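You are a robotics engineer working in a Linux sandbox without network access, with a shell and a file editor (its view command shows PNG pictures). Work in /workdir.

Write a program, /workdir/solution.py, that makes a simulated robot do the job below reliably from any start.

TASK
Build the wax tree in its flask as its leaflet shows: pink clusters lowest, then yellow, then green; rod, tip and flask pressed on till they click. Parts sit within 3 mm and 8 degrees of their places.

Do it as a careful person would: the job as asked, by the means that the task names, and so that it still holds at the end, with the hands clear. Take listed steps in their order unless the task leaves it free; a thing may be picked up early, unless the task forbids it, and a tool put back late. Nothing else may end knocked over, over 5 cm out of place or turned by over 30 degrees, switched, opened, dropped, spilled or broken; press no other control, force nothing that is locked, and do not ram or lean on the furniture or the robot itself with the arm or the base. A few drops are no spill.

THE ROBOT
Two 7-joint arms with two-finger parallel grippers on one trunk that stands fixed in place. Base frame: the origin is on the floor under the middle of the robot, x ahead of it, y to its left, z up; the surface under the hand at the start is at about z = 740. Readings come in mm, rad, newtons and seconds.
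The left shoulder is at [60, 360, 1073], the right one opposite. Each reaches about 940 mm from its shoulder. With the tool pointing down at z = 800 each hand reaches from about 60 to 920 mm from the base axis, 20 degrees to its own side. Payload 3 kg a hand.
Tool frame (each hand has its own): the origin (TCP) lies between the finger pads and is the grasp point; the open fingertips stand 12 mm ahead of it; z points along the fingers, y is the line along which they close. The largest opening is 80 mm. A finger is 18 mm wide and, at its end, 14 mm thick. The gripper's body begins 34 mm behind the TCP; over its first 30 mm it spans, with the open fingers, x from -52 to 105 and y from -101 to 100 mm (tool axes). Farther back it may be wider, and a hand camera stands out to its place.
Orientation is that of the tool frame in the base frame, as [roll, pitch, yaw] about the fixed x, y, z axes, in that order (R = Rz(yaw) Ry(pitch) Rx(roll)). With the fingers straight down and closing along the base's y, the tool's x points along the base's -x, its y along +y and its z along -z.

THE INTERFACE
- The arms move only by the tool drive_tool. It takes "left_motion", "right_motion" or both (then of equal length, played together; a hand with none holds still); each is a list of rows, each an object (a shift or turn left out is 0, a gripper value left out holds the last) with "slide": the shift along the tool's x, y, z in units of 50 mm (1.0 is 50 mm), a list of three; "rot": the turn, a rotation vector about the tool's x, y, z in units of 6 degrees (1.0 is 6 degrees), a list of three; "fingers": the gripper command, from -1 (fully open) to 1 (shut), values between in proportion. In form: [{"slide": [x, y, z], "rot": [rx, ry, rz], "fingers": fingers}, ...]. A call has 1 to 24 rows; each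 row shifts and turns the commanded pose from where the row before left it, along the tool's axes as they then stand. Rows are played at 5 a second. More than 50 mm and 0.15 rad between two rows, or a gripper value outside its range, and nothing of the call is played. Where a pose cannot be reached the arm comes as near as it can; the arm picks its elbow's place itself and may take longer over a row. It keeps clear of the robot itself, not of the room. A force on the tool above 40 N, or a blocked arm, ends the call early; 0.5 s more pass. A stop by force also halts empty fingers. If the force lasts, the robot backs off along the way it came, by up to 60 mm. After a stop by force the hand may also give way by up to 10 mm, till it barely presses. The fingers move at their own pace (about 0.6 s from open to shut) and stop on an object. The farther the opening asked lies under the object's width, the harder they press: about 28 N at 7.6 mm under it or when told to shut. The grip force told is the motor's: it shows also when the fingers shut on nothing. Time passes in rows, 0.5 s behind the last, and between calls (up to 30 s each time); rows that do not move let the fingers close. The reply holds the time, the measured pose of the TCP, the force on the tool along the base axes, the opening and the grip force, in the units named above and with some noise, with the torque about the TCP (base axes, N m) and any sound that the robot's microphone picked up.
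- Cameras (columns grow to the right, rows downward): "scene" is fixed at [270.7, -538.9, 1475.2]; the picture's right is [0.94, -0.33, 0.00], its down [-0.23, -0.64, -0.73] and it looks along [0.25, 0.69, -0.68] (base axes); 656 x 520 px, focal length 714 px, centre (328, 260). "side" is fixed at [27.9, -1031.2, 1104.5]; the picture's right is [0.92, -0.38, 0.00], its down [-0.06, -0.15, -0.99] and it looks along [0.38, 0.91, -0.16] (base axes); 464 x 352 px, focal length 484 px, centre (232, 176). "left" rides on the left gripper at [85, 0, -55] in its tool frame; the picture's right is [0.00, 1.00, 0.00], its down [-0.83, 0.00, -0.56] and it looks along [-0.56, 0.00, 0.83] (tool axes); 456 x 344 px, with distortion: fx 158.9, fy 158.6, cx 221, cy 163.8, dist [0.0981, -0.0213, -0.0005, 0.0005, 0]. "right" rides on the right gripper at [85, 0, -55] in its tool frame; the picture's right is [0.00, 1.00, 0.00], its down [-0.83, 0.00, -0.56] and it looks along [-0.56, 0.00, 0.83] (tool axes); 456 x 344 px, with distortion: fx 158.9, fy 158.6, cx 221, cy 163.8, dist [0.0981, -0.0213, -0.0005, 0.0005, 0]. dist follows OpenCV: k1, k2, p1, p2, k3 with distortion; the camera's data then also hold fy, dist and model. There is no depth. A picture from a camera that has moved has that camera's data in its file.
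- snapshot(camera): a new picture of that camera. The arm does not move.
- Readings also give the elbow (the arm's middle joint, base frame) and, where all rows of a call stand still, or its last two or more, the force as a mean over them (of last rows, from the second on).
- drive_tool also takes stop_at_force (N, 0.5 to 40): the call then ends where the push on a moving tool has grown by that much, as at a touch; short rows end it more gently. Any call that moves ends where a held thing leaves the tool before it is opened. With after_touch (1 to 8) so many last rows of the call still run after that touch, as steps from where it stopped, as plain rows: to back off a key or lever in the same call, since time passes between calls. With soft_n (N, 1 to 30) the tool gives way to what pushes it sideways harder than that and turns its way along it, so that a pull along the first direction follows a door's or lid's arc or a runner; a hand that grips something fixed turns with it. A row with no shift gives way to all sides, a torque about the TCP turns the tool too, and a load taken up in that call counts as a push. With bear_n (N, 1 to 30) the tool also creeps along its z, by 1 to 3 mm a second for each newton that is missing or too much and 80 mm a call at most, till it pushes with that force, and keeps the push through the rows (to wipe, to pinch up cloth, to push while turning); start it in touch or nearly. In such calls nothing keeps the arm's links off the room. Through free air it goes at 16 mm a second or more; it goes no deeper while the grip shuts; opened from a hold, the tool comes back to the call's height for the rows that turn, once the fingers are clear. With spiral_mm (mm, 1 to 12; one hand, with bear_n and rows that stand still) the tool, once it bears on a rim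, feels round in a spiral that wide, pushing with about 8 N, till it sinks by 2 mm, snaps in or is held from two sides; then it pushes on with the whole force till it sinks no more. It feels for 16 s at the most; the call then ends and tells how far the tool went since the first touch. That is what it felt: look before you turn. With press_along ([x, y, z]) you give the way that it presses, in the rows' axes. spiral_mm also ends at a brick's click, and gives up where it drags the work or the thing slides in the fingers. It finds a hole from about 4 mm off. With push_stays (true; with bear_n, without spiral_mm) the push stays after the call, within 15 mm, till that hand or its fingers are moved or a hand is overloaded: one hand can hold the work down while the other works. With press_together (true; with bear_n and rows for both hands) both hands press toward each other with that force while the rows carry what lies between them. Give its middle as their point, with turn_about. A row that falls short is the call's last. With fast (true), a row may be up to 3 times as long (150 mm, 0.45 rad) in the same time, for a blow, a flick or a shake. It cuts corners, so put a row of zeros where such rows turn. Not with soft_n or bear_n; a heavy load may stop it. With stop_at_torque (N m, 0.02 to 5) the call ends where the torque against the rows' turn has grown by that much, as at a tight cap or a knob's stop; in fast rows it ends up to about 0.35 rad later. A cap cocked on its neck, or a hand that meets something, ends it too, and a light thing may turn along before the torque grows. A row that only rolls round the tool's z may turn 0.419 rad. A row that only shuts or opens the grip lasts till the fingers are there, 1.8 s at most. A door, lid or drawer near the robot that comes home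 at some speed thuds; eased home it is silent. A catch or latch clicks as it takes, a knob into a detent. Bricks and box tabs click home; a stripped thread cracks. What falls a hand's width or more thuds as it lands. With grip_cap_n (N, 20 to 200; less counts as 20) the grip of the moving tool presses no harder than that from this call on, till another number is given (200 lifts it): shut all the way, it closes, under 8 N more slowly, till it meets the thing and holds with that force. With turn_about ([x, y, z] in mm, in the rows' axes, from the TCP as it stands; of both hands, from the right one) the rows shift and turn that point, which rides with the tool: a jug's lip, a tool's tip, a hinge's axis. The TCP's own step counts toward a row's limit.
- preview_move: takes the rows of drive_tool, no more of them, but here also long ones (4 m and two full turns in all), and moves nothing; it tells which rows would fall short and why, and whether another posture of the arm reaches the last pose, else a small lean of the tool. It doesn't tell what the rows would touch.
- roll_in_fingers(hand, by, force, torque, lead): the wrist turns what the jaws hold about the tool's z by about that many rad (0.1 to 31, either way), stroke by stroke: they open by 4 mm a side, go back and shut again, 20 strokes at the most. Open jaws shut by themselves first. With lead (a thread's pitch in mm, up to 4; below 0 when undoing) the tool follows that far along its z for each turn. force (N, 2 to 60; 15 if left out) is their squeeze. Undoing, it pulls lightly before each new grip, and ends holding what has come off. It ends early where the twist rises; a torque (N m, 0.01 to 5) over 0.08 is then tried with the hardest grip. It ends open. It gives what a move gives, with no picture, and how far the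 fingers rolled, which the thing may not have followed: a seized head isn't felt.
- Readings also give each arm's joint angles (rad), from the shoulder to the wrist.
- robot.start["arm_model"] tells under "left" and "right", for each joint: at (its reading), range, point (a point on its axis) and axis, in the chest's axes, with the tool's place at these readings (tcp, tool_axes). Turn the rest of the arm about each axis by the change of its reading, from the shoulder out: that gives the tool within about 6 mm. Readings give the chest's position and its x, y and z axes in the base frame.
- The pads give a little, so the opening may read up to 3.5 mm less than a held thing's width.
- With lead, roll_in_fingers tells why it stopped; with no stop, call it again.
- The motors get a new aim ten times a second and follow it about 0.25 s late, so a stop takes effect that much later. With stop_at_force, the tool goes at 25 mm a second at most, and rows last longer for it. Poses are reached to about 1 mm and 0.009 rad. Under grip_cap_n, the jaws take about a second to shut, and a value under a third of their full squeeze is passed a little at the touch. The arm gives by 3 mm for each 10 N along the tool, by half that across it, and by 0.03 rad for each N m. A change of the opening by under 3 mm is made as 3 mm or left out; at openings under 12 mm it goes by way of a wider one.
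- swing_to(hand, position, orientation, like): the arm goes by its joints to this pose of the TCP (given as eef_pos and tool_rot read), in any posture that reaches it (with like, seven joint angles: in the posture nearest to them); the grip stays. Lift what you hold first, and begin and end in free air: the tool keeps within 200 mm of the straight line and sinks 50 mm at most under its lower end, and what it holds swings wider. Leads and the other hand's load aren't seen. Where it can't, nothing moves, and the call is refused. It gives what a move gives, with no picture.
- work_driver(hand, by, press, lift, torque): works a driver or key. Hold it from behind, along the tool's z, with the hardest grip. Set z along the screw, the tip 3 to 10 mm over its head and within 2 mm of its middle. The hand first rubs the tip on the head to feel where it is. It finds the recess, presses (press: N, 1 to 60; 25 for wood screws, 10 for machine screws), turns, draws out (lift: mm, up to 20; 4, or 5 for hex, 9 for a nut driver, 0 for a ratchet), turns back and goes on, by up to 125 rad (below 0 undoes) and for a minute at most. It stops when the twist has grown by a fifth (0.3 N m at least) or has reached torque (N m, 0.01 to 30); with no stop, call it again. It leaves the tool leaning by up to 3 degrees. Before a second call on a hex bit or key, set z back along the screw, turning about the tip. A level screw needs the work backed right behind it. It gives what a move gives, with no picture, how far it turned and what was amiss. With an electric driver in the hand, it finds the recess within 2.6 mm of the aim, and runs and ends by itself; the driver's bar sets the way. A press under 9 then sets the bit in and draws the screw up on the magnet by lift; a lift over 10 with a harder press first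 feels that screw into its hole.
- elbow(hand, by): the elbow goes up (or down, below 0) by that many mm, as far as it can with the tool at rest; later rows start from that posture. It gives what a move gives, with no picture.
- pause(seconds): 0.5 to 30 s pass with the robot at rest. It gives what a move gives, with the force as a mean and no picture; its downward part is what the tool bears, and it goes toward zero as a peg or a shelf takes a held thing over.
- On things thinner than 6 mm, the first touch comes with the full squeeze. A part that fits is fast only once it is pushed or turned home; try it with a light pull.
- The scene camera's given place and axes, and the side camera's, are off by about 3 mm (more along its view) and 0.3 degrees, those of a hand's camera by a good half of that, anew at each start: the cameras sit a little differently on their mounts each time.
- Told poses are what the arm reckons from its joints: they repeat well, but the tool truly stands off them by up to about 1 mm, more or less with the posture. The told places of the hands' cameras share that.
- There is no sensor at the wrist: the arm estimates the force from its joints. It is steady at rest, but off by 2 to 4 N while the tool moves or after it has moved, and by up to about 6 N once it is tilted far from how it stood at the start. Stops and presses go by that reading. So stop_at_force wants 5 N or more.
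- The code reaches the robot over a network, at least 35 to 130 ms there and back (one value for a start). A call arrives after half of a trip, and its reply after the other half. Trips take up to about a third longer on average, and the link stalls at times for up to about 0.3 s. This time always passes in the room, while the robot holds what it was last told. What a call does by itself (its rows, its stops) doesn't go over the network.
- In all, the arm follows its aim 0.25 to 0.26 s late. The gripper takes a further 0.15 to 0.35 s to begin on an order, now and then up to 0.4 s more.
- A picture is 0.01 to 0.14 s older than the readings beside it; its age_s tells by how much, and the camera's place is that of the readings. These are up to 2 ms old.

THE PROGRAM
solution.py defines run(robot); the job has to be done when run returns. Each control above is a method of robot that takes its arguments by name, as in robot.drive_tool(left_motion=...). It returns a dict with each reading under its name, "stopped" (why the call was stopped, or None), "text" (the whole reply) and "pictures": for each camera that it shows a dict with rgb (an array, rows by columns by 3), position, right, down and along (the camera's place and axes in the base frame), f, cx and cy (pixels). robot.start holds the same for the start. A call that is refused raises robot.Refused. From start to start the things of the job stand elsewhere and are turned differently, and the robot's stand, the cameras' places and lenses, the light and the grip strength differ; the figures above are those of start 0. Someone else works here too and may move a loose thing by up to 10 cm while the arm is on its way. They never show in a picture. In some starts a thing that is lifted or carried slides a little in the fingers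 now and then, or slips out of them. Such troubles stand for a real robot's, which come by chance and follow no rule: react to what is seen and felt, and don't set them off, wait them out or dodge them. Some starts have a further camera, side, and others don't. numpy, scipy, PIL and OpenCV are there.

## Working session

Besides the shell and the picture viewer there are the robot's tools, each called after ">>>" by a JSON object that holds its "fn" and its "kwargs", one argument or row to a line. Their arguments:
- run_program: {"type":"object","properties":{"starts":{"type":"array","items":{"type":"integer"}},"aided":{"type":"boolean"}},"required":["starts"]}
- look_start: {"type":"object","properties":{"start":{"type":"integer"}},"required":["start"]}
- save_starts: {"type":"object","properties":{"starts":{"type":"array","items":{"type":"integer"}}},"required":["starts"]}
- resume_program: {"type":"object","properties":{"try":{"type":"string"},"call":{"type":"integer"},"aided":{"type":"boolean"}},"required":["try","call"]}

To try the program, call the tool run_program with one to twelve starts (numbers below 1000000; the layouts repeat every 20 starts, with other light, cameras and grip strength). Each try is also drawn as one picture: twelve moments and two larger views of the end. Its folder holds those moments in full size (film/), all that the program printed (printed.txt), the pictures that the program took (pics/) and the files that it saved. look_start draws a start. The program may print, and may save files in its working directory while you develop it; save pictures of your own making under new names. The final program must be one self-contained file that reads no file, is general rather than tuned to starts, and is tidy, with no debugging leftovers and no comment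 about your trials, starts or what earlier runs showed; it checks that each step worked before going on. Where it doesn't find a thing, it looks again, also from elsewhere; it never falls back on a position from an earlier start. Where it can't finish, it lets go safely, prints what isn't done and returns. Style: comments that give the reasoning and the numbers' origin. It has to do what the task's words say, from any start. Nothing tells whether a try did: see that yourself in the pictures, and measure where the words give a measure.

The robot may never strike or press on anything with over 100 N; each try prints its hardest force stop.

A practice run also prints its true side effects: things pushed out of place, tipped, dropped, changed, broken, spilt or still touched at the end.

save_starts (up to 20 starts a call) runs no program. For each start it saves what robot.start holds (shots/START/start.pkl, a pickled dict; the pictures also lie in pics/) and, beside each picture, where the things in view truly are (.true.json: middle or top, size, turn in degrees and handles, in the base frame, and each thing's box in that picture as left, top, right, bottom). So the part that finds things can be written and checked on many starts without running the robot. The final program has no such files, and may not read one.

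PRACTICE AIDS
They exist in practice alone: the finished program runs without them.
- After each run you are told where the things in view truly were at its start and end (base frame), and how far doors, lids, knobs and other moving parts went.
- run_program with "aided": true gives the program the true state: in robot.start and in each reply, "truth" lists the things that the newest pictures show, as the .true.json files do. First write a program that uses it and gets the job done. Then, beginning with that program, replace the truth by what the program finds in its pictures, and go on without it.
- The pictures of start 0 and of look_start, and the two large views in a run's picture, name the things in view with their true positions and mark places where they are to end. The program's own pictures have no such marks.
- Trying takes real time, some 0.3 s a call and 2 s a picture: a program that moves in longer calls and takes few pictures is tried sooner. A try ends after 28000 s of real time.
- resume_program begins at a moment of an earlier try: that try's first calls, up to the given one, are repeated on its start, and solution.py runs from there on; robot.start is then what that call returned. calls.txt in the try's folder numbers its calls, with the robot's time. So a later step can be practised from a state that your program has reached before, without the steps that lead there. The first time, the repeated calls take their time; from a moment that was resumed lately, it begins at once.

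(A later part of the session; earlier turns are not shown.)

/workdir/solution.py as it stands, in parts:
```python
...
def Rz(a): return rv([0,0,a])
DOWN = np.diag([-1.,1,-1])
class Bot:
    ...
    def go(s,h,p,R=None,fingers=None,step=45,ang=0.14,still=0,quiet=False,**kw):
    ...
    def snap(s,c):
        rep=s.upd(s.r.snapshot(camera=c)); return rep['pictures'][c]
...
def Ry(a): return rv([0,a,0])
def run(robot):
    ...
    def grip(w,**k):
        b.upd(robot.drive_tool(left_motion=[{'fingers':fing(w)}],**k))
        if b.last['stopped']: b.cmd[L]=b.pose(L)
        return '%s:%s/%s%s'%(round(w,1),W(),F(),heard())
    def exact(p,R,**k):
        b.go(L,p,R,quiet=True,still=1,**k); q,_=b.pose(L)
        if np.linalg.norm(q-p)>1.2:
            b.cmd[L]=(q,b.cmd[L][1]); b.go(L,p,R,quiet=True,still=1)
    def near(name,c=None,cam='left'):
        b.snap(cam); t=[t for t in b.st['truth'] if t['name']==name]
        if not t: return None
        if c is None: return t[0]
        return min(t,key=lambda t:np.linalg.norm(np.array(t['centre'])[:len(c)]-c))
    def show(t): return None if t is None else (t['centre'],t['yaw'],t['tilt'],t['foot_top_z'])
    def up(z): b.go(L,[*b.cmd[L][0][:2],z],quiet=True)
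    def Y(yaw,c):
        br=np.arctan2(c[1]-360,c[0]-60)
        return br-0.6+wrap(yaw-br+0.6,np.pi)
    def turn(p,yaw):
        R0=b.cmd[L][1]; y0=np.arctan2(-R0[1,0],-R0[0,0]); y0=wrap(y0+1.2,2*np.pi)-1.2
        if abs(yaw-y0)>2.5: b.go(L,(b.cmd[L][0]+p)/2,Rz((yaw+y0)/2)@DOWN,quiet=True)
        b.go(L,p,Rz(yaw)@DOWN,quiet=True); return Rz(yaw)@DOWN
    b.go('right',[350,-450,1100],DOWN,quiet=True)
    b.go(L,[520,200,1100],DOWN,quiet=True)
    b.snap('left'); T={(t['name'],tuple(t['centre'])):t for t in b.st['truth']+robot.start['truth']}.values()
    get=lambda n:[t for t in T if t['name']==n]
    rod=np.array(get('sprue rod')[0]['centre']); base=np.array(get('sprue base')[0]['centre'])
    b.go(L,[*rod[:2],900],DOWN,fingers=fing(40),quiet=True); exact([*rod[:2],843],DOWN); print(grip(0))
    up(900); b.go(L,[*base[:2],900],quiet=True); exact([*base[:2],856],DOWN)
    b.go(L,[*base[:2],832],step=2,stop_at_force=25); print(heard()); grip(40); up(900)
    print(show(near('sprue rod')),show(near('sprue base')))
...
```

```bash
cd /workdir && cat runs/019_start2/printed.txt | cut -c1-330
```

```text
0:9.9/28.1[]
left go [408. -88. 832.] err [ 0.3 -1.   7.1] [ 0.02 -0.11 -0.02] F [-2.0, 4.0, 16.9] w 9.9 t 17.2 ['heard: snap']
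['heard: snap']
([408.0, -88.0, 802.0], -90.0, 0, [746.0, 857.0]) ([408.0, -88.0, 748.0], -1.0, 0, [740.0, 756.0])
0 (0, 0) 18.8:18.7/0.2[] 16.7:16.3/1.7[] F [-0.1, -0.3, 1.4] [] 23.6:23.5/0.1[] 
    held ([406.0, -89.0, 889.0], 146.0, 0, [883.0, 895.0]) low ([407.0, -88.0, 821.0], 146.0, 0, [816.0, 827.0]) rod ([408.0, -88.0, 802.0], -90.0, 0, [746.0, 857.0]) 
    end ([408.0, -88.0, 766.0], 144.0, 0, [760.0, 771.0])
1 (0, 0) 18.8:18.4/0.1[] 16.4:16.3/3.1[] F [1.0, -1.3, 2.5] [] 23.6:23.5/0.0[] 
    held ([407.0, -89.0, 891.0], -125.0, 2, [885.0, 897.0]) low ([407.0, -89.0, 822.0], -126.0, 2, [816.0, 829.0]) rod ([408.0, -89.0, 802.0], -90.0, 1, [746.0, 858.0]) 
    end ([408.0, -88.0, 777.0], -127.0, 0, [771.0, 782.0])
2 (1.5, 0) 18.8:18.4/0.2[] 16.4:16.3/2.3[] F [0.3, -0.3, 1.1] [] 23.6:23.5/0.1[] 
    held ([406.0, -88.0, 890.0], 145.0, 0, [884.0, 895.0]) low ([408.0, -88.0, 822.0], 145.0, 0, [816.0, 827.0]) rod ([408.0, -88.0, 802.0], -90.0, 0, [746.0, 857.0]) 
    end ([408.0, -88.0, 788.0], 141.0, 0, [782.0, 793.0])
3 (0, -1.5) 18.8:18.4/0.0[] 16.4:16.3/2.3[] F [1.2, -0.8, 1.8] [] 23.6:23.5/0.0[] 
    held ([407.0, -88.0, 890.0], 55.0, 1, [884.0, 896.0]) low ([407.0, -90.0, 822.0], 55.0, 1, [816.0, 828.0]) rod ([408.0, -89.0, 802.0], -90.0, 1, [746.0, 858.0]) 
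    end ([407.0, -88.0, 799.0], 54.0, 0, [793.0, 804.0])
4 (0, 0) 49.0:49.3/0.0[] 47.3:46.6/0.8[] F [0.8, -0.8, 1.3] [] 53.8:53.7/0.1[] 
    held ([406.0, -87.0, 890.0], -35.0, 0, [884.0, 896.0]) low ([407.0, -88.0, 822.0], -34.0, 2, [815.0, 828.0]) rod ([408.0, -88.0, 802.0], -90.0, 0, [746.0, 857.0]) 
    end ([408.0, -88.0, 810.0], -34.0, 0, [804.0, 816.0])
5 (-2.5, 0) 49.0:48.6/0.1[] 46.6:46.2/1.6[] F [0.4, 0.1, 3.1] [] 53.8:53.7/0.0[] 
    held ([407.0, -88.0, 891.0], 55.0, 0, [885.0, 897.0]) low ([408.0, -89.0, 810.0], -35.0, 0, [804.0, 816.0]) rod ([408.0, -88.0, 802.0], -90.0, 0, [746.0, 857.0]) 
    end ([408.0, -88.0, 821.0], 68.0, 0, [815.0, 827.0])
6 (0, 2.5) 49.0:48.6/0.0[] 46.6:46.2/1.7[] F [0.7, -0.7, 0.7] [] 53.8:54.1/0.0[] 
    held ([406.0, -87.0, 890.0], 146.0, 0, [884.0, 896.0]) low ([408.0, -86.0, 837.0], 146.0, 6, [829.0, 844.0]) rod ([408.0, -87.0, 802.0], -90.0, 1, [747.0, 858.0]) 
    end ([408.0, -88.0, 832.0], 147.0, 0, [826.0, 838.0])
7 (3.5, 0) 49.0:49.3/0.2[] 47.3:46.6/0.9[] F [0.5, -0.9, 1.5] [] 53.8:53.4/0.0[] 
    held ([406.0, -89.0, 890.0], -124.0, 0, [884.0, 896.0]) low ([410.0, -90.0, 859.0], -121.0, 34, [839.0, 879.0]) rod ([409.0, -87.0, 802.0], -90.0, 1, [746.0, 858.0]) 
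    end ([408.0, -88.0, 832.0], 147.0, 0, [826.0, 838.0])
0:16.0/27.5[]
STOPPED stopped in row 14 (left hand): the force on the tool changed by as much as was asked; the commanded pose now lies on the row's line, as far along as the tool got 227.4 [1.5, -0.3, 1.0] [408.8, -87.8, 867.2]
STOP stopped in row 14 (left hand): the force on the tool changed by as much as was asked; the commanded pose now lies on the row's line, as far along as the tool got
left go [408. -88. 850.] err [ 0.8  0.2 17.2] [-0.09 -0.29 -0.21] F [1.5, -0.3, 1.0] w 16.0 t 227.4 ['heard: snap']
['heard: snap']
tip ([408.0, -88.0, 857.0], -50.0, 1, [849.0, 864.0])
[[-0.44 -0.78  0.44]
 [-0.55  0.63  0.55]
 [-0.71  0.   -0.71]]
left go [651.8 -71.9 931. ] err [ 0.1  1.2 -1.3] [-0.01  0.3  -0.2 ] F [2.2, 1.2, -0.2] w 79.9 t 234.9 []
left go [ 625.1 -104.9  813.4] err [-0.9  1.  -1.2] [-0.01  0.3  -0.2 ] F [0.5, 2.6, -0.6] w 79.9 t 236.2 []
STOPPED stopped in row 5 (left hand): the force on the tool changed by as much as was asked; the commanded pose now lies on the row's line, as far along as the tool got 238.9 [2.8, 1.0, 0.4] [641.4, -83.3, 785.8]
STOP stopped in row 5 (left hand): the force on the tool changed by as much as was asked; the commanded pose now lies on the row's line, as far along as the tool got
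left go [651.8 -71.9 771. ] err [-10.4 -11.4  14.8] [-0.05  0.34 -0.21] F [2.8, 1.0, 0.4] w 79.9 t 238.9 []
0:59.2/27.9[]
left go [651.8 -71.9 801. ] err [-0.9 -0.7  0.2] [-0.06  0.24  0.12] F [1.4, 1.0, -3.5] w 59.2 t 243.1 []
flask ([631.0, -97.0, 779.0], -134.0, 81, [740.0, 819.0])
left go [651.8 -71.9 931. ] err [-1.1 -1.  -0.8] [0.07 0.13 0.23] F [2.6, 2.2, -4.3] w 59.2 t 245.8 []
flask ([631.0, -97.0, 907.0], -133.0, 79, [866.0, 949.0])
STOPPED stopped in row 19 (left hand): the held thing left the tool; the commanded pose is now the measured one 250.2 [1.1, -0.6, 0.7] [490.4, 225.7, 930.2]
STOP stopped in row 19 (left hand): the held thing left the tool; the commanded pose is now the measured one
left go [480. 250. 930.] err [ 10.4 -24.3   0.2] [ 1.21 -6.81  4.59] F [1.1, -0.6, 0.7] w 0.0 t 250.2 ['heard: thud']
flask ([428.0, 182.0, 776.0], -55.0, 96, [730.0, 823.0])
left go [480. 250. 865.] err [-0.4  0.1  0.4] [-0.07  0.01  0.2 ] F [1.4, -1.2, 2.5] w 0.0 t 251.3 []
left go [480. 250. 845.] err [-0.1  0.4  0.3] [-0.05 -0.06  0.27] F [2.3, -0.1, 3.1] w 0.0 t 253.8 []
80:79.9/0.0[]
flask ([426.0, 181.0, 770.0], -64.0, 90, [729.0, 811.0])
left go [523.4 226.3 894.5] err [-0.6  0.3  0.5] [-0.02 -0.08 -0.06] F [-0.1, -1.4, 1.6] w 79.9 t 256.3 []
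left go [480. 250. 930.] err [-0.3  0.3  1. ] [-0.   -0.19 -0.15] F [1.6, -0.1, -1.2] w 79.9 t 258.1 []
flask ([426.0, 181.0, 770.0], -64.0, 90, [729.0, 811.0])
0:0.0/17.5[]
left go [ 408.  -88. 1010.] err [-0.6  0.1  0.6] [ 0.39  0.05 -0.15] F [0.3, 0.6, 0.1] w 0.0 t 265.8 []
([426.0, 181.0, 770.0], -64.0, 90, [729.0, 811.0])
left go [408. -88. 882.] err [0.2 0.4 0.6] [ 0.08 -0.04 -0.15] F [1.4, -0.7, 1.9] w 0.0 t 272.2 []
[]
STOPPED stopped in row 13 (left hand): the force on the tool changed by as much as was asked; the commanded pose now lies on the row's line, as far along as the tool got 275.4 [0.2, 0.1, 5.6] [408.7, -89.5, 875.6]
STOP stopped in row 13 (left hand): the force on the tool changed by as much as was asked; the commanded pose now lies on the row's line, as far along as the tool got
left go [408. -88. 850.] err [ 0.7 -1.5 25.6] [-0.11 -0.4  -0.26] F [0.2, 0.1, 5.6] w 0.0 t 275.4 []
[]
flask ([426.0, 181.0, 770.0], -64.0, 90, [729.0, 811.0]) ([408.0, -88.0, 748.0], -1.0, 0, [740.0, 756.0])
0:31.3/28.1[]
left go [408. -88. 940.] err [ 1.5 -0.3  0. ] [0.18 0.38 0.32] F [1.2, -0.2, -0.7] w 31.3 t 290.2 []
([409.0, -88.0, 893.0], 35.0, 0, [876.0, 910.0])
left go [408. -88. 870.] err [ 0.5 -1.6  9.2] [-0.    0.15  0.26] F [-0.3, 2.2, 18.4] w 31.3 t 296.8 []
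[]
sleeve ([412.0, -84.0, 833.0], 54.0, 37, [800.0, 866.0]) ([426.0, 181.0, 770.0], -64.0, 90, [729.0, 811.0])
left go [ 488.   12. 1000.] err [ 0.3  0.3 -0.5] [-0.09  0.29 -0.21] F [0.1, -1.1, 0.0] w 79.6 t 301.8 []
```

View /workdir/runs/019_start2/film.png

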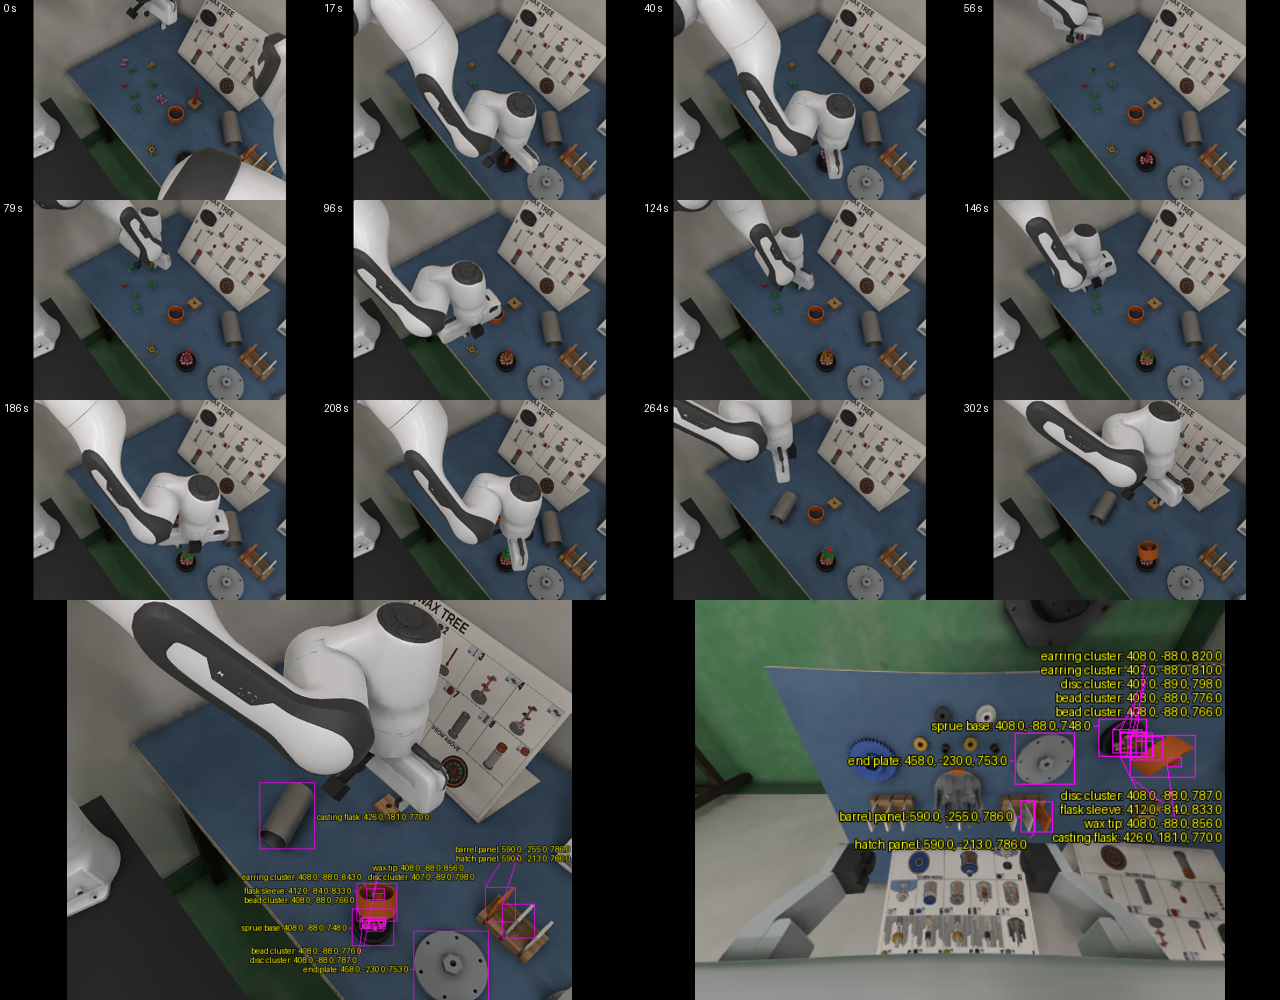

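```bash
cd /workdir
awk '$2>222 && $2<236' runs/019_start2/calls.txt; ls runs/019_start2/pics | grep png | tr '\n' ' '
```

```text
202 223.2 s drive_tool
203 224.1 s drive_tool
204 227.4 s drive_tool
205 228.8 s drive_tool
206 229.6 s drive_tool
207 229.7 s snapshot
208 230.4 s drive_tool
209 232.4 s drive_tool
210 234.9 s drive_tool
000_left.png 000_right.png 000_scene.png 000_side.png 003_left.png 017_left.png 018_left.png 023_left.png 033_left.png 034_left.png 036_left.png 039_left.png 040_left.png 043_left.png 048_left.png 061_left.png 062_left.png 064_left.png 067_left.png 068_left.png 071_left.png 076_left.png 086_left.png 087_left.png 089_left.png 092_left.png 093_left.png 096_left.png 101_left.png 110_left.png 111_left.png 113_left.png 116_left.png 117_left.png 120_left.png 125_left.png 136_left.png 137_left.png 140_left.png 142_left.png 143_left.png 147_left.png 151_left.png 161_left.png 162_left.png 164_left.png 166_left.png 167_left.png 170_left.png 175_left.png 185_left.png 186_left.png 189_left.png 191_left.png 192_left.png 196_left.png 200_left.png 210_left.png 211_left.png 214_left.png 216_left.png 217_left.png 221_left.png 222_scene.png 232_left.png 238_left.png 244_left.png 248_left.png 250_left.png 253_left.png 257_left.png 260_left.png 267_left.png 269_left.png 275_left.png 276_left.png 286_left.png 291_left.png 292_left.png 294_left.png 
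```

```bash
cd /workdir && python3 - <<'EOF'
import cv2,numpy as np
f=['018','033','034','036','039','040','043','117','137','140','142','143','147','200','217','221']
ims=[]
for x in f:
    im=cv2.imread(f'runs/019_start2/pics/{x}_left.png')[110:290,150:290]
    im=cv2.resize(np.clip(im*1.4,0,255).astype(np.uint8),None,fx=2.5,fy=2.5,interpolation=cv2.INTER_CUBIC); cv2.putText(im,x,(4,14),0,.5,(0,255,255),1); ims.append(im)
cv2.imwrite('v/a.png',np.vstack([np.hstack(ims[i:i+4]) for i in range(0,16,4)]))
EOF
```

```text
(no output)
```

View /workdir/v/a.png

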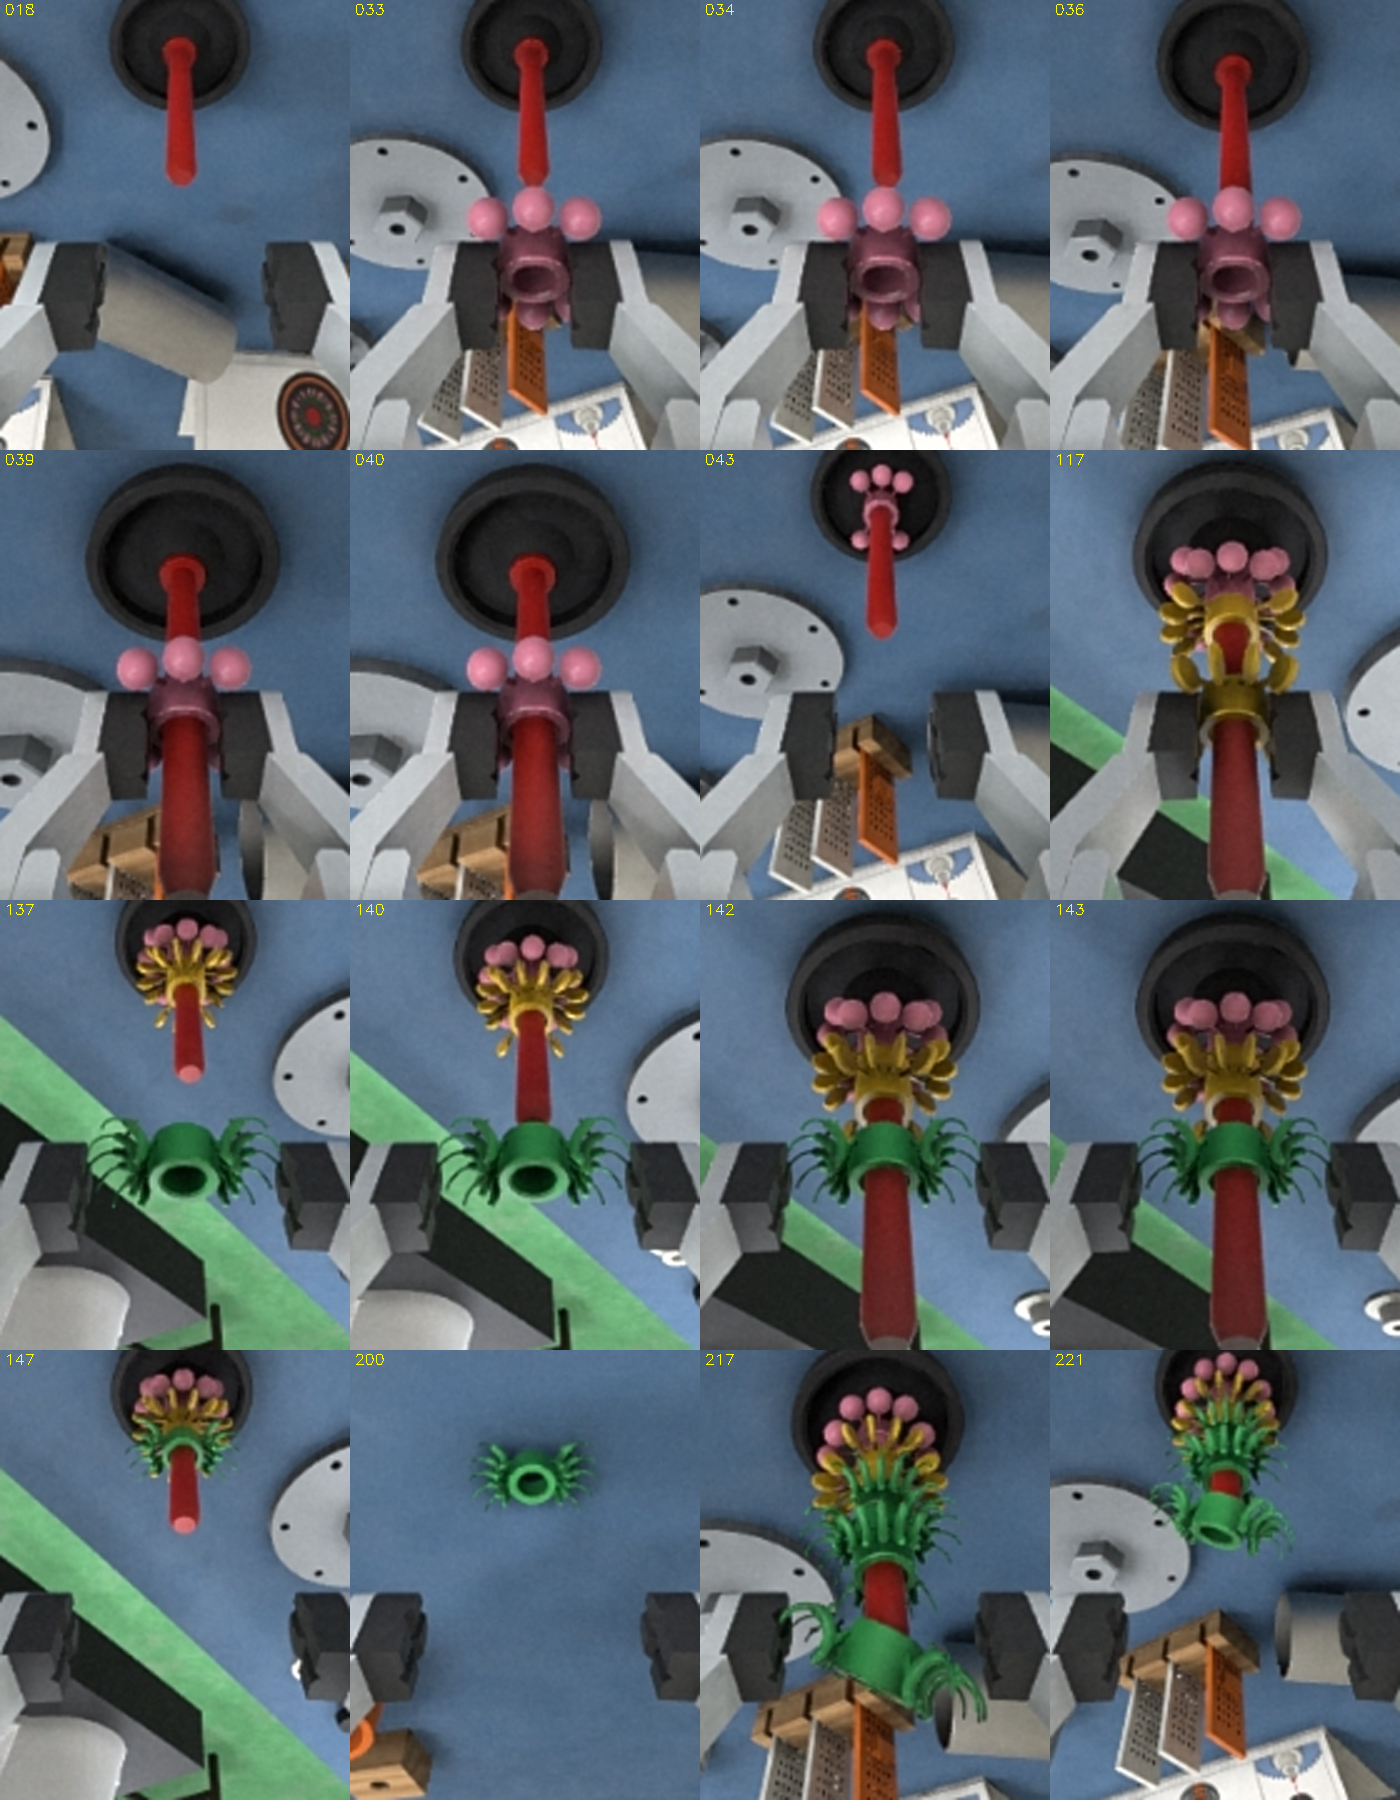

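```bash
cd /workdir && python3 - <<'EOF'
s=open('solution.py').read()
head=s[:s.index("    b.go('right',[350,-450,1100]")]
open('exp_head.py','w').write(head)
open('solution.py','w').write(head+'''
    base=np.array([408,-88.]); c=np.array([621,-110,770.]); a=np.radians(51); e=np.array([np.cos(a),np.sin(a),0]); Z=np.array([0,0,1.])
    R0=Rz(a)@DOWN; R=R0@Ry(np.radians(45)); d=13
    p=c+e*(63-d)-2*R[:,2]
    up(930); turn(p+[0,0,160],a); b.go(L,p-100*R[:,2],R,fingers=-1); b.go(L,p-45*R[:,2],R); b.snap('left'); b.go(L,p,R,step=10,stop_at_force=10,still=1); print(grip(0)); b.snap('left')
    for al in (10,25,45,65,80,90):
        A=np.radians(al); z=740+(126-d)*np.sin(A)+30*np.cos(A)+4+1.4
        b.go(L,[p[0],p[1],z],R0@Ry(np.radians(45-al)),step=12,ang=0.1,still=1); print(al,'flask',show(near('casting flask')))
    R2=b.cmd[L][1]
    b.go(L,[p[0],p[1],848],R2,step=2,stop_at_force=6); print(grip(80)); print('flask',show(near('casting flask')))
    b.go(L,b.cmd[L][0]-50*R2[:,2],R2); R=Rz(-0.5)@DOWN; b.go(L,[p[0],p[1],930],R); t=near('casting flask'); print('flask',show(t)); c=np.array(t['centre'])
    exact([c[0],c[1],890],R); b.snap('left'); exact([c[0],c[1],858],R,step=10); print(grip(0)); up(1000); b.snap('left'); b.go(L,[*base[:2],1000],R); exact([*base[:2],995],R); print(show(near('casting flask')))
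    b.go(L,[*base[:2],882],R,step=10,stop_at_force=8); print(show(near('casting flask'))); b.go(L,[*base[:2],850],R,step=2,stop_at_force=30); print(show(near('casting flask'))); grip(80); up(940); print('flask',show(near('casting flask')),show(near('sprue base')))
    c=np.array([507,78.]); R=turn(np.array([c[0],c[1],940]),0.)
    exact([c[0],c[1],810],R); b.snap('left'); exact([c[0],c[1],770],R,step=10); print([grip(w) for w in (70,66,63,60,57,80,66,63)]); up(940); print(show(near('flask sleeve'))); b.go(L,[*base[:2],940],R); exact([*base[:2],910],R); print(show(near('flask sleeve')))
    for z in (902,898,894,890,886,882):
        b.go(L,[*base[:2],z],R,step=2,still=3); print(show(near('flask sleeve')))
    grip(80); up(960); print('sleeve',show(near('flask sleeve')),show(near('casting flask')))
    b.go(L,[base[0]+80,base[1]+100,960],DOWN); b.snap('left')
''')
EOF
```

```text
(no output)
```

>>> {"fn": "resume_program", "kwargs": {
  "try": "019_start2",
  "call": 206,
  "aided": true
}}

```text
start 2: the program ran to its end; ended at 312 s after 80 calls; force stops 0; side effects: none; picture: runs/020_start2/film.png
truly, at the start (base frame, mm): sprue base middle [408.0, -88.0, 748.0], turned -1.0 degrees; bead cluster middle [518.0, 177.0, 746.0], turned 97.0 degrees; bead cluster middle [523.0, 456.0, 746.0], turned 37.0 degrees; disc cluster middle [609.0, 358.0, 746.0], turned -169.0 degrees; disc cluster middle [343.0, 26.0, 746.0], turned 82.0 degrees; earring cluster middle [542.0, 265.0, 746.0], turned 105.0 degrees; earring cluster middle [442.0, 269.0, 746.0], turned -10.0 degrees; earring cluster middle [524.0, 393.0, 746.0], turned -174.0 degrees; earring cluster middle [411.0, 208.0, 746.0], turned -102.0 degrees; flask sleeve middle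 [507.0, 78.0, 757.0], turned 31.0 degrees; sprue rod middle [605.0, 70.0, 805.0], turned -90.0 degrees; wax tip middle [442.0, 342.0, 747.0], turned -50.0 degrees; casting flask middle [621.0, -110.0, 770.0], turned -129.0 degrees; hatch panel middle [590.0, -213.0, 786.0], turned 180.0 degrees; barrel panel middle [590.0, -255.0, 786.0], turned 0.0 degrees; barrel panel middle [590.0, -293.0, 786.0], turned 0.0 degrees
truly, at the end (base frame, mm): sprue base middle [408.0, -88.0, 748.0], turned -1.0 degrees; bead cluster middle [407.0, -88.0, 766.0], turned 144.0 degrees; bead cluster middle [407.0, -88.0, 776.0], turned -127.0 degrees; disc cluster middle [408.0, -88.0, 787.0], turned 141.0 degrees; disc cluster middle [408.0, -88.0, 798.0], turned 54.0 degrees; earring cluster middle [408.0, -88.0, 810.0], turned -35.0 degrees; earring cluster middle [408.0, -88.0, 821.0], turned 69.0 degrees; earring cluster middle [408.0, -88.0, 832.0], turned 147.0 degrees; earring cluster middle [408.0, -88.0, 843.0], turned -123.0 degrees; flask sleeve middle [399.0, -198.0, 764.0], turned -31.0 degrees; sprue rod middle [408.0, -88.0, 802.0], turned -90.0 degrees; wax tip middle [408.0, -88.0, 857.0], turned -50.0 degrees; casting flask middle [408.0, -88.0, 809.0], turned -129.0 degrees; hatch panel middle [590.0, -213.0, 786.0], turned 180.0 degrees; end plate middle [458.0, -230.0, 753.0], turned -90.0 degrees; barrel panel middle [590.0, -255.0, 786.0], turned 0.0 degrees
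79.6 t 255.4 []
flask ([653.0, -71.0, 803.0], -129.0, 0, [740.0, 866.0])
0:60.2/27.9[]
left go [ 408.  -88. 1000.] err [ 0.2  1.  -0.3] [ 0.18 -0.1  -0.03] F [1.3, -1.7, -3.5] w 60.2 t 263.6 []
([408.0, -88.0, 940.0], -129.0, 0, [877.0, 1003.0])
left go [408. -88. 882.] err [0.5 0.8 0.1] [ 0.18 -0.1  -0.15] F [0.4, -0.4, -2.8] w 60.2 t 269.8 []
([408.0, -87.0, 827.0], -129.0, 0, [764.0, 890.0])
STOPPED stopped in row 16 (left hand): the force on the tool changed by as much as was asked; the commanded pose now lies on the row's line, as far along as the tool got 273.9 [1.5, -0.2, 0.9] [408.4, -87.5, 863.1]
STOP stopped in row 16 (left hand): the force on the tool changed by as much as was asked; the commanded pose now lies on the row's line, as far along as the tool got
left go [408. -88. 850.] err [ 0.4  0.5 13.1] [-0.31 -0.49 -0.15] F [1.5, -0.2, 0.9] w 60.2 t 273.9 ['heard: snap']
([408.0, -88.0, 809.0], -129.0, 0, [746.0, 872.0])
flask ([408.0, -88.0, 809.0], -129.0, 0, [746.0, 872.0]) ([408.0, -88.0, 748.0], -1.0, 0, [740.0, 756.0])
['70:70.0/0.1[]', '66:66.0/0.1[]', '63:63.2/0.6[]', '60:60.9/0.1[]', '57:55.4/1.0[]', '80:79.9/0.1[]', '66:66.0/0.1[]', '63:62.9/0.1[]']
([509.0, 77.0, 922.0], 31.0, 0, [905.0, 940.0])
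left go [408. -88. 940.] err [ 0.7 -1.3 -0.7] [0.72 0.4  0.03] F [1.7, 0.0, 0.0] w 63.2 t 295.2 []
([399.0, -198.0, 764.0], -31.0, 166, [740.0, 789.0])
left go [408. -88. 902.] err [0.6 0.  0.5] [0.49 0.4  0.03] F [1.3, -0.4, 2.0] w 62.9 t 299.2 []
([399.0, -198.0, 764.0], -31.0, 166, [740.0, 789.0])
left go [408. -88. 898.] err [ 0.8 -0.2 -0.1] [0.49 0.4  0.03] F [0.6, -0.3, 1.8] w 62.9 t 300.9 []
([399.0, -198.0, 764.0], -31.0, 166, [740.0, 789.0])
left go [408. -88. 894.] err [0.2 0.3 0.4] [0.61 0.4  0.03] F [0.5, 0.0, 2.3] w 62.9 t 302.5 []
([399.0, -198.0, 764.0], -31.0, 166, [740.0, 789.0])
left go [408. -88. 890.] err [0.1 0.3 0.4] [0.61 0.52 0.03] F [1.0, -0.1, 2.0] w 62.9 t 304.2 []
([399.0, -198.0, 764.0], -31.0, 166, [740.0, 789.0])
left go [408. -88. 886.] err [0.8 0.3 0.1] [0.49 0.4  0.03] F [1.6, 0.4, 1.7] w 62.9 t 305.8 []
([399.0, -198.0, 764.0], -31.0, 166, [740.0, 789.0])
left go [408. -88. 882.] err [0.7 0.4 0.2] [0.61 0.4  0.03] F [1.6, 0.3, 2.0] w 62.9 t 307.5 []
([399.0, -198.0, 764.0], -31.0, 166, [740.0, 789.0])
sleeve ([399.0, -198.0, 764.0], -31.0, 166, [740.0, 789.0]) ([408.0, -88.0, 809.0], -129.0, 0, [746.0, 872.0])
left go [488.  12. 960.] err [ 0.6 -1.1  0.5] [0.49 0.4  0.03] F [1.7, 0.2, 0.6] w 79.9 t 311.8 []
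```

```bash
cd /workdir && cat runs/020_start2/printed.txt | cut -c1-230
```

```text
left go [697.9 -15.1 842.1] err [ 0.9 -1.7  3. ] [-0.6  -0.85 -0.48] F [-2.3, -2.9, 6.2] w 79.9 t 234.3 []
left go [673.4 -45.3 803.2] err [ 0.4 -1.2  0.6] [-0.31 -0.51 -0.01] F [-1.6, -0.9, 5.2] w 79.9 t 235.2 []
left go [653.4 -70.  771.4] err [-0.5 -1.5 -0. ] [ 0.06  0.04 -0.15] F [-0.6, -0.6, 0.9] w 79.9 t 237.9 []
0:59.8/28.2[]
left go [653.4 -70.  794.6] err [ 0.  -0.7 -0.5] [ 0.01  0.03 -0.11] F [0.0, -0.6, -3.8] w 59.5 t 240.8 []
10 flask ([622.0, -109.0, 784.0], -129.0, 80, [744.0, 824.0])
left go [653.4 -70.  820.3] err [-0.5 -1.1  0.4] [-0.1   0.05 -0.31] F [0.2, -0.5, -3.7] w 59.5 t 242.3 []
25 flask ([625.0, -106.0, 798.0], -130.0, 65, [745.0, 852.0])
left go [653.4 -70.  846.5] err [ 0.  -1.1  0.4] [-0.25 -0.13  0.08] F [-0.3, -0.7, -5.3] w 59.5 t 243.9 []
45 flask ([632.0, -98.0, 811.0], -129.0, 46, [745.0, 876.0])
left go [653.4 -70.  860.5] err [-0.3 -1.2  0.1] [-0.35  0.03 -0.04] F [2.3, 1.7, -4.0] w 59.5 t 245.6 []
65 flask ([640.0, -87.0, 815.0], -129.0, 26, [745.0, 885.0])
left go [653.4 -70.  861.9] err [-0.4 -1.2 -0.4] [-0.13  0.01 -0.03] F [1.9, 1.5, -3.7] w 59.5 t 247.2 []
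80 flask ([648.0, -77.0, 812.0], -129.0, 11, [745.0, 880.0])
left go [653.4 -70.  858.4] err [-0.3 -1.2  0. ] [-0.27 -0.02  0.01] F [2.1, 1.6, -3.3] w 59.5 t 248.4 []
90 flask ([654.0, -71.0, 809.0], -129.0, 1, [745.0, 872.0])
STOPPED stopped in row 6 (left hand): the force on the tool changed by as much as was asked; the commanded pose now lies on the row's line, as far along as the tool got 250.3 [2.0, 1.5, -1.7] [652.7, -71.3, 852.9]
STOP stopped in row 6 (left hand): the force on the tool changed by as much as was asked; the commanded pose now lies on the row's line, as far along as the tool got
left go [653.4 -70.  848. ] err [-0.7 -1.3  4.9] [-0.27 -0.02  0.01] F [2.0, 1.5, -1.7] w 59.5 t 250.3 []
80:79.6/0.1[]
flask ([653.0, -71.0, 803.0], -129.0, 0, [740.0, 866.0])
left go [630.5 -98.8 888.3] err [0.7 0.3 0.1] [ 0.11 -0.01 -0.14] F [1.7, 1.8, 0.0] w 79.6 t 252.5 []
left go [653.4 -70.  930. ] err [ 0.  -0.1 -0.4] [ 0.14  0.06 -0.32] F [-0.2, -0.8, 0.7] w 79.6 t 255.4 []
flask ([653.0, -71.0, 803.0], -129.0, 0, [740.0, 866.0])
0:60.2/27.9[]
left go [ 408.  -88. 1000.] err [ 0.2  1.  -0.3] [ 0.18 -0.1  -0.03] F [1.3, -1.7, -3.5] w 60.2 t 263.6 []
([408.0, -88.0, 940.0], -129.0, 0, [877.0, 1003.0])
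left go [408. -88. 882.] err [0.5 0.8 0.1] [ 0.18 -0.1  -0.15] F [0.4, -0.4, -2.8] w 60.2 t 269.8 []
([408.0, -87.0, 827.0], -129.0, 0, [764.0, 890.0])
STOPPED stopped in row 16 (left hand): the force on the tool changed by as much as was asked; the commanded pose now lies on the row's line, as far along as the tool got 273.9 [1.5, -0.2, 0.9] [408.4, -87.5, 863.1]
STOP stopped in row 16 (left hand): the force on the tool changed by as much as was asked; the commanded pose now lies on the row's line, as far along as the tool got
left go [408. -88. 850.] err [ 0.4  0.5 13.1] [-0.31 -0.49 -0.15] F [1.5, -0.2, 0.9] w 60.2 t 273.9 ['heard: snap']
([408.0, -88.0, 809.0], -129.0, 0, [746.0, 872.0])
flask ([408.0, -88.0, 809.0], -129.0, 0, [746.0, 872.0]) ([408.0, -88.0, 748.0], -1.0, 0, [740.0, 756.0])
['70:70.0/0.1[]', '66:66.0/0.1[]', '63:63.2/0.6[]', '60:60.9/0.1[]', '57:55.4/1.0[]', '80:79.9/0.1[]', '66:66.0/0.1[]', '63:62.9/0.1[]']
([509.0, 77.0, 922.0], 31.0, 0, [905.0, 940.0])
left go [408. -88. 940.] err [ 0.7 -1.3 -0.7] [0.72 0.4  0.03] F [1.7, 0.0, 0.0] w 63.2 t 295.2 []
([399.0, -198.0, 764.0], -31.0, 166, [740.0, 789.0])
left go [408. -88. 902.] err [0.6 0.  0.5] [0.49 0.4  0.03] F [1.3, -0.4, 2.0] w 62.9 t 299.2 []
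([399.0, -198.0, 764.0], -31.0, 166, [740.0, 789.0])
left go [408. -88. 898.] err [ 0.8 -0.2 -0.1] [0.49 0.4  0.03] F [0.6, -0.3, 1.8] w 62.9 t 300.9 []
([399.0, -198.0, 764.0], -31.0, 166, [740.0, 789.0])
left go [408. -88. 894.] err [0.2 0.3 0.4] [0.61 0.4  0.03] F [0.5, 0.0, 2.3] w 62.9 t 302.5 []
([399.0, -198.0, 764.0], -31.0, 166, [740.0, 789.0])
left go [408. -88. 890.] err [0.1 0.3 0.4] [0.61 0.52 0.03] F [1.0, -0.1, 2.0] w 62.9 t 304.2 []
([399.0, -198.0, 764.0], -31.0, 166, [740.0, 789.0])
left go [408. -88. 886.] err [0.8 0.3 0.1] [0.49 0.4  0.03] F [1.6, 0.4, 1.7] w 62.9 t 305.8 []
([399.0, -198.0, 764.0], -31.0, 166, [740.0, 789.0])
left go [408. -88. 882.] err [0.7 0.4 0.2] [0.61 0.4  0.03] F [1.6, 0.3, 2.0] w 62.9 t 307.5 []
([399.0, -198.0, 764.0], -31.0, 166, [740.0, 789.0])
sleeve ([399.0, -198.0, 764.0], -31.0, 166, [740.0, 789.0]) ([408.0, -88.0, 809.0], -129.0, 0, [746.0, 872.0])
left go [488.  12. 960.] err [ 0.6 -1.1  0.5] [0.49 0.4  0.03] F [1.7, 0.2, 0.6] w 79.9 t 311.8 []
```

```bash
cd /workdir
awk '$2>272 && $2<282' runs/020_start2/calls.txt
cat exp_head.py > solution.py; cat >> solution.py <<'EOF'
    base=np.array([408,-88.]); c=np.array([507,78.]); up(940); R=turn(np.array([c[0],c[1],940]),0.)
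    o=30.5*R[:2,1]; grip(20)
    exact([*(c+o),810],R); b.snap('left'); exact([*(c+o),774],R,step=10); print([grip(w) for w in (12,0)]); print(show(near('flask sleeve'))); up(940); print(show(near('flask sleeve'))); b.go(L,[*(base+o),940],R); exact([*(base+o),914],R); print(show(near('flask sleeve')))
    for z in (906,902,898,895,892,889):
        b.go(L,[*(base+o),z],R,step=2,still=3,stop_at_force=20); print(show(near('flask sleeve')))
    grip(20); up(960); print('sleeve',show(near('flask sleeve')),show(near('casting flask')))
    b.go(L,[base[0]+80,base[1]+100,960],DOWN); b.snap('left')
EOF
```

```text
244 273.9 s drive_tool
245 274.0 s snapshot
246 275.0 s drive_tool
247 276.0 s drive_tool
248 276.0 s snapshot
249 276.1 s snapshot
250 277.8 s drive_tool
251 279.2 s drive_tool
252 280.1 s drive_tool
253 280.2 s snapshot
254 281.8 s drive_tool
```

>>> {"fn": "resume_program", "kwargs": {
  "try": "020_start2",
  "call": 247,
  "aided": true
}}

```text
start 2: the program ran to its end; ended at 303 s after 32 calls; force stops 0; side effects: none; picture: runs/021_start2/film.png
truly, at the start (base frame, mm): sprue base middle [408.0, -88.0, 748.0], turned -1.0 degrees; bead cluster middle [518.0, 177.0, 746.0], turned 97.0 degrees; bead cluster middle [523.0, 456.0, 746.0], turned 37.0 degrees; disc cluster middle [609.0, 358.0, 746.0], turned -169.0 degrees; disc cluster middle [343.0, 26.0, 746.0], turned 82.0 degrees; earring cluster middle [542.0, 265.0, 746.0], turned 105.0 degrees; earring cluster middle [442.0, 269.0, 746.0], turned -10.0 degrees; earring cluster middle [524.0, 393.0, 746.0], turned -174.0 degrees; earring cluster middle [411.0, 208.0, 746.0], turned -102.0 degrees; flask sleeve middle [507.0, 78.0, 757.0], turned 31.0 degrees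; sprue rod middle [605.0, 70.0, 805.0], turned -90.0 degrees; wax tip middle [442.0, 342.0, 747.0], turned -50.0 degrees; casting flask middle [621.0, -110.0, 770.0], turned -129.0 degrees; hatch panel middle [590.0, -213.0, 786.0], turned 180.0 degrees; barrel panel middle [590.0, -255.0, 786.0], turned 0.0 degrees; barrel panel middle [590.0, -293.0, 786.0], turned 0.0 degrees
truly, at the end (base frame, mm): sprue base middle [408.0, -88.0, 748.0], turned -1.0 degrees; bead cluster middle [408.0, -88.0, 766.0], turned 144.0 degrees; bead cluster middle [408.0, -88.0, 776.0], turned -127.0 degrees; disc cluster middle [408.0, -88.0, 787.0], turned 141.0 degrees; disc cluster middle [408.0, -88.0, 798.0], turned 54.0 degrees; earring cluster middle [408.0, -88.0, 810.0], turned -35.0 degrees; earring cluster middle [408.0, -88.0, 821.0], turned 69.0 degrees; earring cluster middle [408.0, -88.0, 832.0], turned 147.0 degrees; earring cluster middle [408.0, -88.0, 843.0], turned -123.0 degrees; flask sleeve middle [408.0, -88.0, 877.0], turned 29.0 degrees; wax tip middle [408.0, -88.0, 857.0], turned -50.0 degrees; casting flask middle [408.0, -88.0, 809.0], turned -129.0 degrees; hatch panel middle [590.0, -213.0, 786.0], turned 180.0 degrees; end plate middle [458.0, -230.0, 753.0], turned -90.0 degrees; barrel panel middle [590.0, -255.0, 786.0], turned 0.0 degrees; bearing bush middle [358.0, -375.0, 748.0], turned -90.0 degrees
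['12:11.9/0.1[]', '0:5.1/27.7[]']
([507.0, 78.0, 757.0], 30.0, 1, [740.0, 775.0])
([507.0, 78.0, 923.0], 30.0, 1, [906.0, 941.0])
left go [408.  -57.5 940. ] err [-0.7  0.  -0.3] [-0.26  0.   -0.09] F [1.7, 0.2, -0.2] w 5.1 t 288.1 []
([407.0, -88.0, 898.0], 29.0, 1, [881.0, 916.0])
left go [408.  -57.5 906. ] err [-0.4 -0.1  0.1] [-0.32  0.12 -0.21] F [1.0, -0.5, 0.3] w 5.1 t 291.1 []
([407.0, -88.0, 890.0], 29.0, 1, [872.0, 907.0])
left go [408.  -57.5 902. ] err [-0.4 -0.1  0.3] [-0.32  0.   -0.21] F [0.8, -0.5, 0.7] w 5.1 t 292.8 []
([407.0, -88.0, 886.0], 30.0, 1, [869.0, 903.0])
left go [408.  -57.5 898. ] err [-0.1  0.   0.3] [-0.32  0.   -0.21] F [0.8, -0.4, 0.9] w 5.1 t 294.5 []
([408.0, -88.0, 882.0], 29.0, 1, [865.0, 899.0])
left go [408.  -57.5 895. ] err [ 0.  -0.3  0.4] [-0.32  0.12 -0.21] F [0.7, -0.3, 1.0] w 5.1 t 296.1 []
([408.0, -88.0, 879.0], 29.0, 1, [862.0, 897.0])
left go [408.  -57.5 892. ] err [-0.1  0.   0.8] [-0.32  0.   -0.21] F [0.3, -0.2, 3.0] w 5.1 t 297.8 []
([408.0, -88.0, 877.0], 29.0, 0, [859.0, 894.0])
left go [408.  -57.5 889. ] err [ 0.  -0.2  3.8] [-0.32  0.   -0.09] F [-1.4, 2.0, 10.9] w 5.1 t 299.4 []
([408.0, -88.0, 877.0], 29.0, 0, [859.0, 894.0])
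sleeve ([408.0, -88.0, 877.0], 29.0, 0, [860.0, 894.0]) ([408.0, -88.0, 809.0], -129.0, 0, [746.0, 872.0])
left go [488.  12. 960.] err [-0.8  0.1 -0.5] [-0.38  0.17 -0.21] F [1.3, -0.7, 0.2] w 20.1 t 303.2 []
```

```bash
cd /workdir && cat runs/021_start2/printed.txt | cut -c1-230; python3 - <<'EOF'
import cv2,numpy as np,glob
f=sorted(glob.glob('runs/021_start2/pics/*_left.png'))[-13:]
f=[f[i] for i in (0,1,3,5,7,9,10,12)]
ims=[]
for x in f:
    im=cv2.imread(x)[40:300,90:350]
    im=cv2.resize(np.clip(im*1.4,0,255).astype(np.uint8),None,fx=1.4,fy=1.4,interpolation=cv2.INTER_CUBIC); cv2.putText(im,x[-12:],(4,14),0,.5,(0,255,255),1); ims.append(im)
cv2.imwrite('v/a.png',np.vstack([np.hstack(ims[i:i+4]) for i in range(0,8,4)]))
EOF
```

```text
['12:11.9/0.1[]', '0:5.1/27.7[]']
([507.0, 78.0, 757.0], 30.0, 1, [740.0, 775.0])
([507.0, 78.0, 923.0], 30.0, 1, [906.0, 941.0])
left go [408.  -57.5 940. ] err [-0.7  0.  -0.3] [-0.26  0.   -0.09] F [1.7, 0.2, -0.2] w 5.1 t 288.1 []
([407.0, -88.0, 898.0], 29.0, 1, [881.0, 916.0])
left go [408.  -57.5 906. ] err [-0.4 -0.1  0.1] [-0.32  0.12 -0.21] F [1.0, -0.5, 0.3] w 5.1 t 291.1 []
([407.0, -88.0, 890.0], 29.0, 1, [872.0, 907.0])
left go [408.  -57.5 902. ] err [-0.4 -0.1  0.3] [-0.32  0.   -0.21] F [0.8, -0.5, 0.7] w 5.1 t 292.8 []
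([407.0, -88.0, 886.0], 30.0, 1, [869.0, 903.0])
left go [408.  -57.5 898. ] err [-0.1  0.   0.3] [-0.32  0.   -0.21] F [0.8, -0.4, 0.9] w 5.1 t 294.5 []
([408.0, -88.0, 882.0], 29.0, 1, [865.0, 899.0])
left go [408.  -57.5 895. ] err [ 0.  -0.3  0.4] [-0.32  0.12 -0.21] F [0.7, -0.3, 1.0] w 5.1 t 296.1 []
([408.0, -88.0, 879.0], 29.0, 1, [862.0, 897.0])
left go [408.  -57.5 892. ] err [-0.1  0.   0.8] [-0.32  0.   -0.21] F [0.3, -0.2, 3.0] w 5.1 t 297.8 []
([408.0, -88.0, 877.0], 29.0, 0, [859.0, 894.0])
left go [408.  -57.5 889. ] err [ 0.  -0.2  3.8] [-0.32  0.   -0.09] F [-1.4, 2.0, 10.9] w 5.1 t 299.4 []
([408.0, -88.0, 877.0], 29.0, 0, [859.0, 894.0])
sleeve ([408.0, -88.0, 877.0], 29.0, 0, [860.0, 894.0]) ([408.0, -88.0, 809.0], -129.0, 0, [746.0, 872.0])
left go [488.  12. 960.] err [-0.8  0.1 -0.5] [-0.38  0.17 -0.21] F [1.3, -0.7, 0.2] w 20.1 t 303.2 []
```

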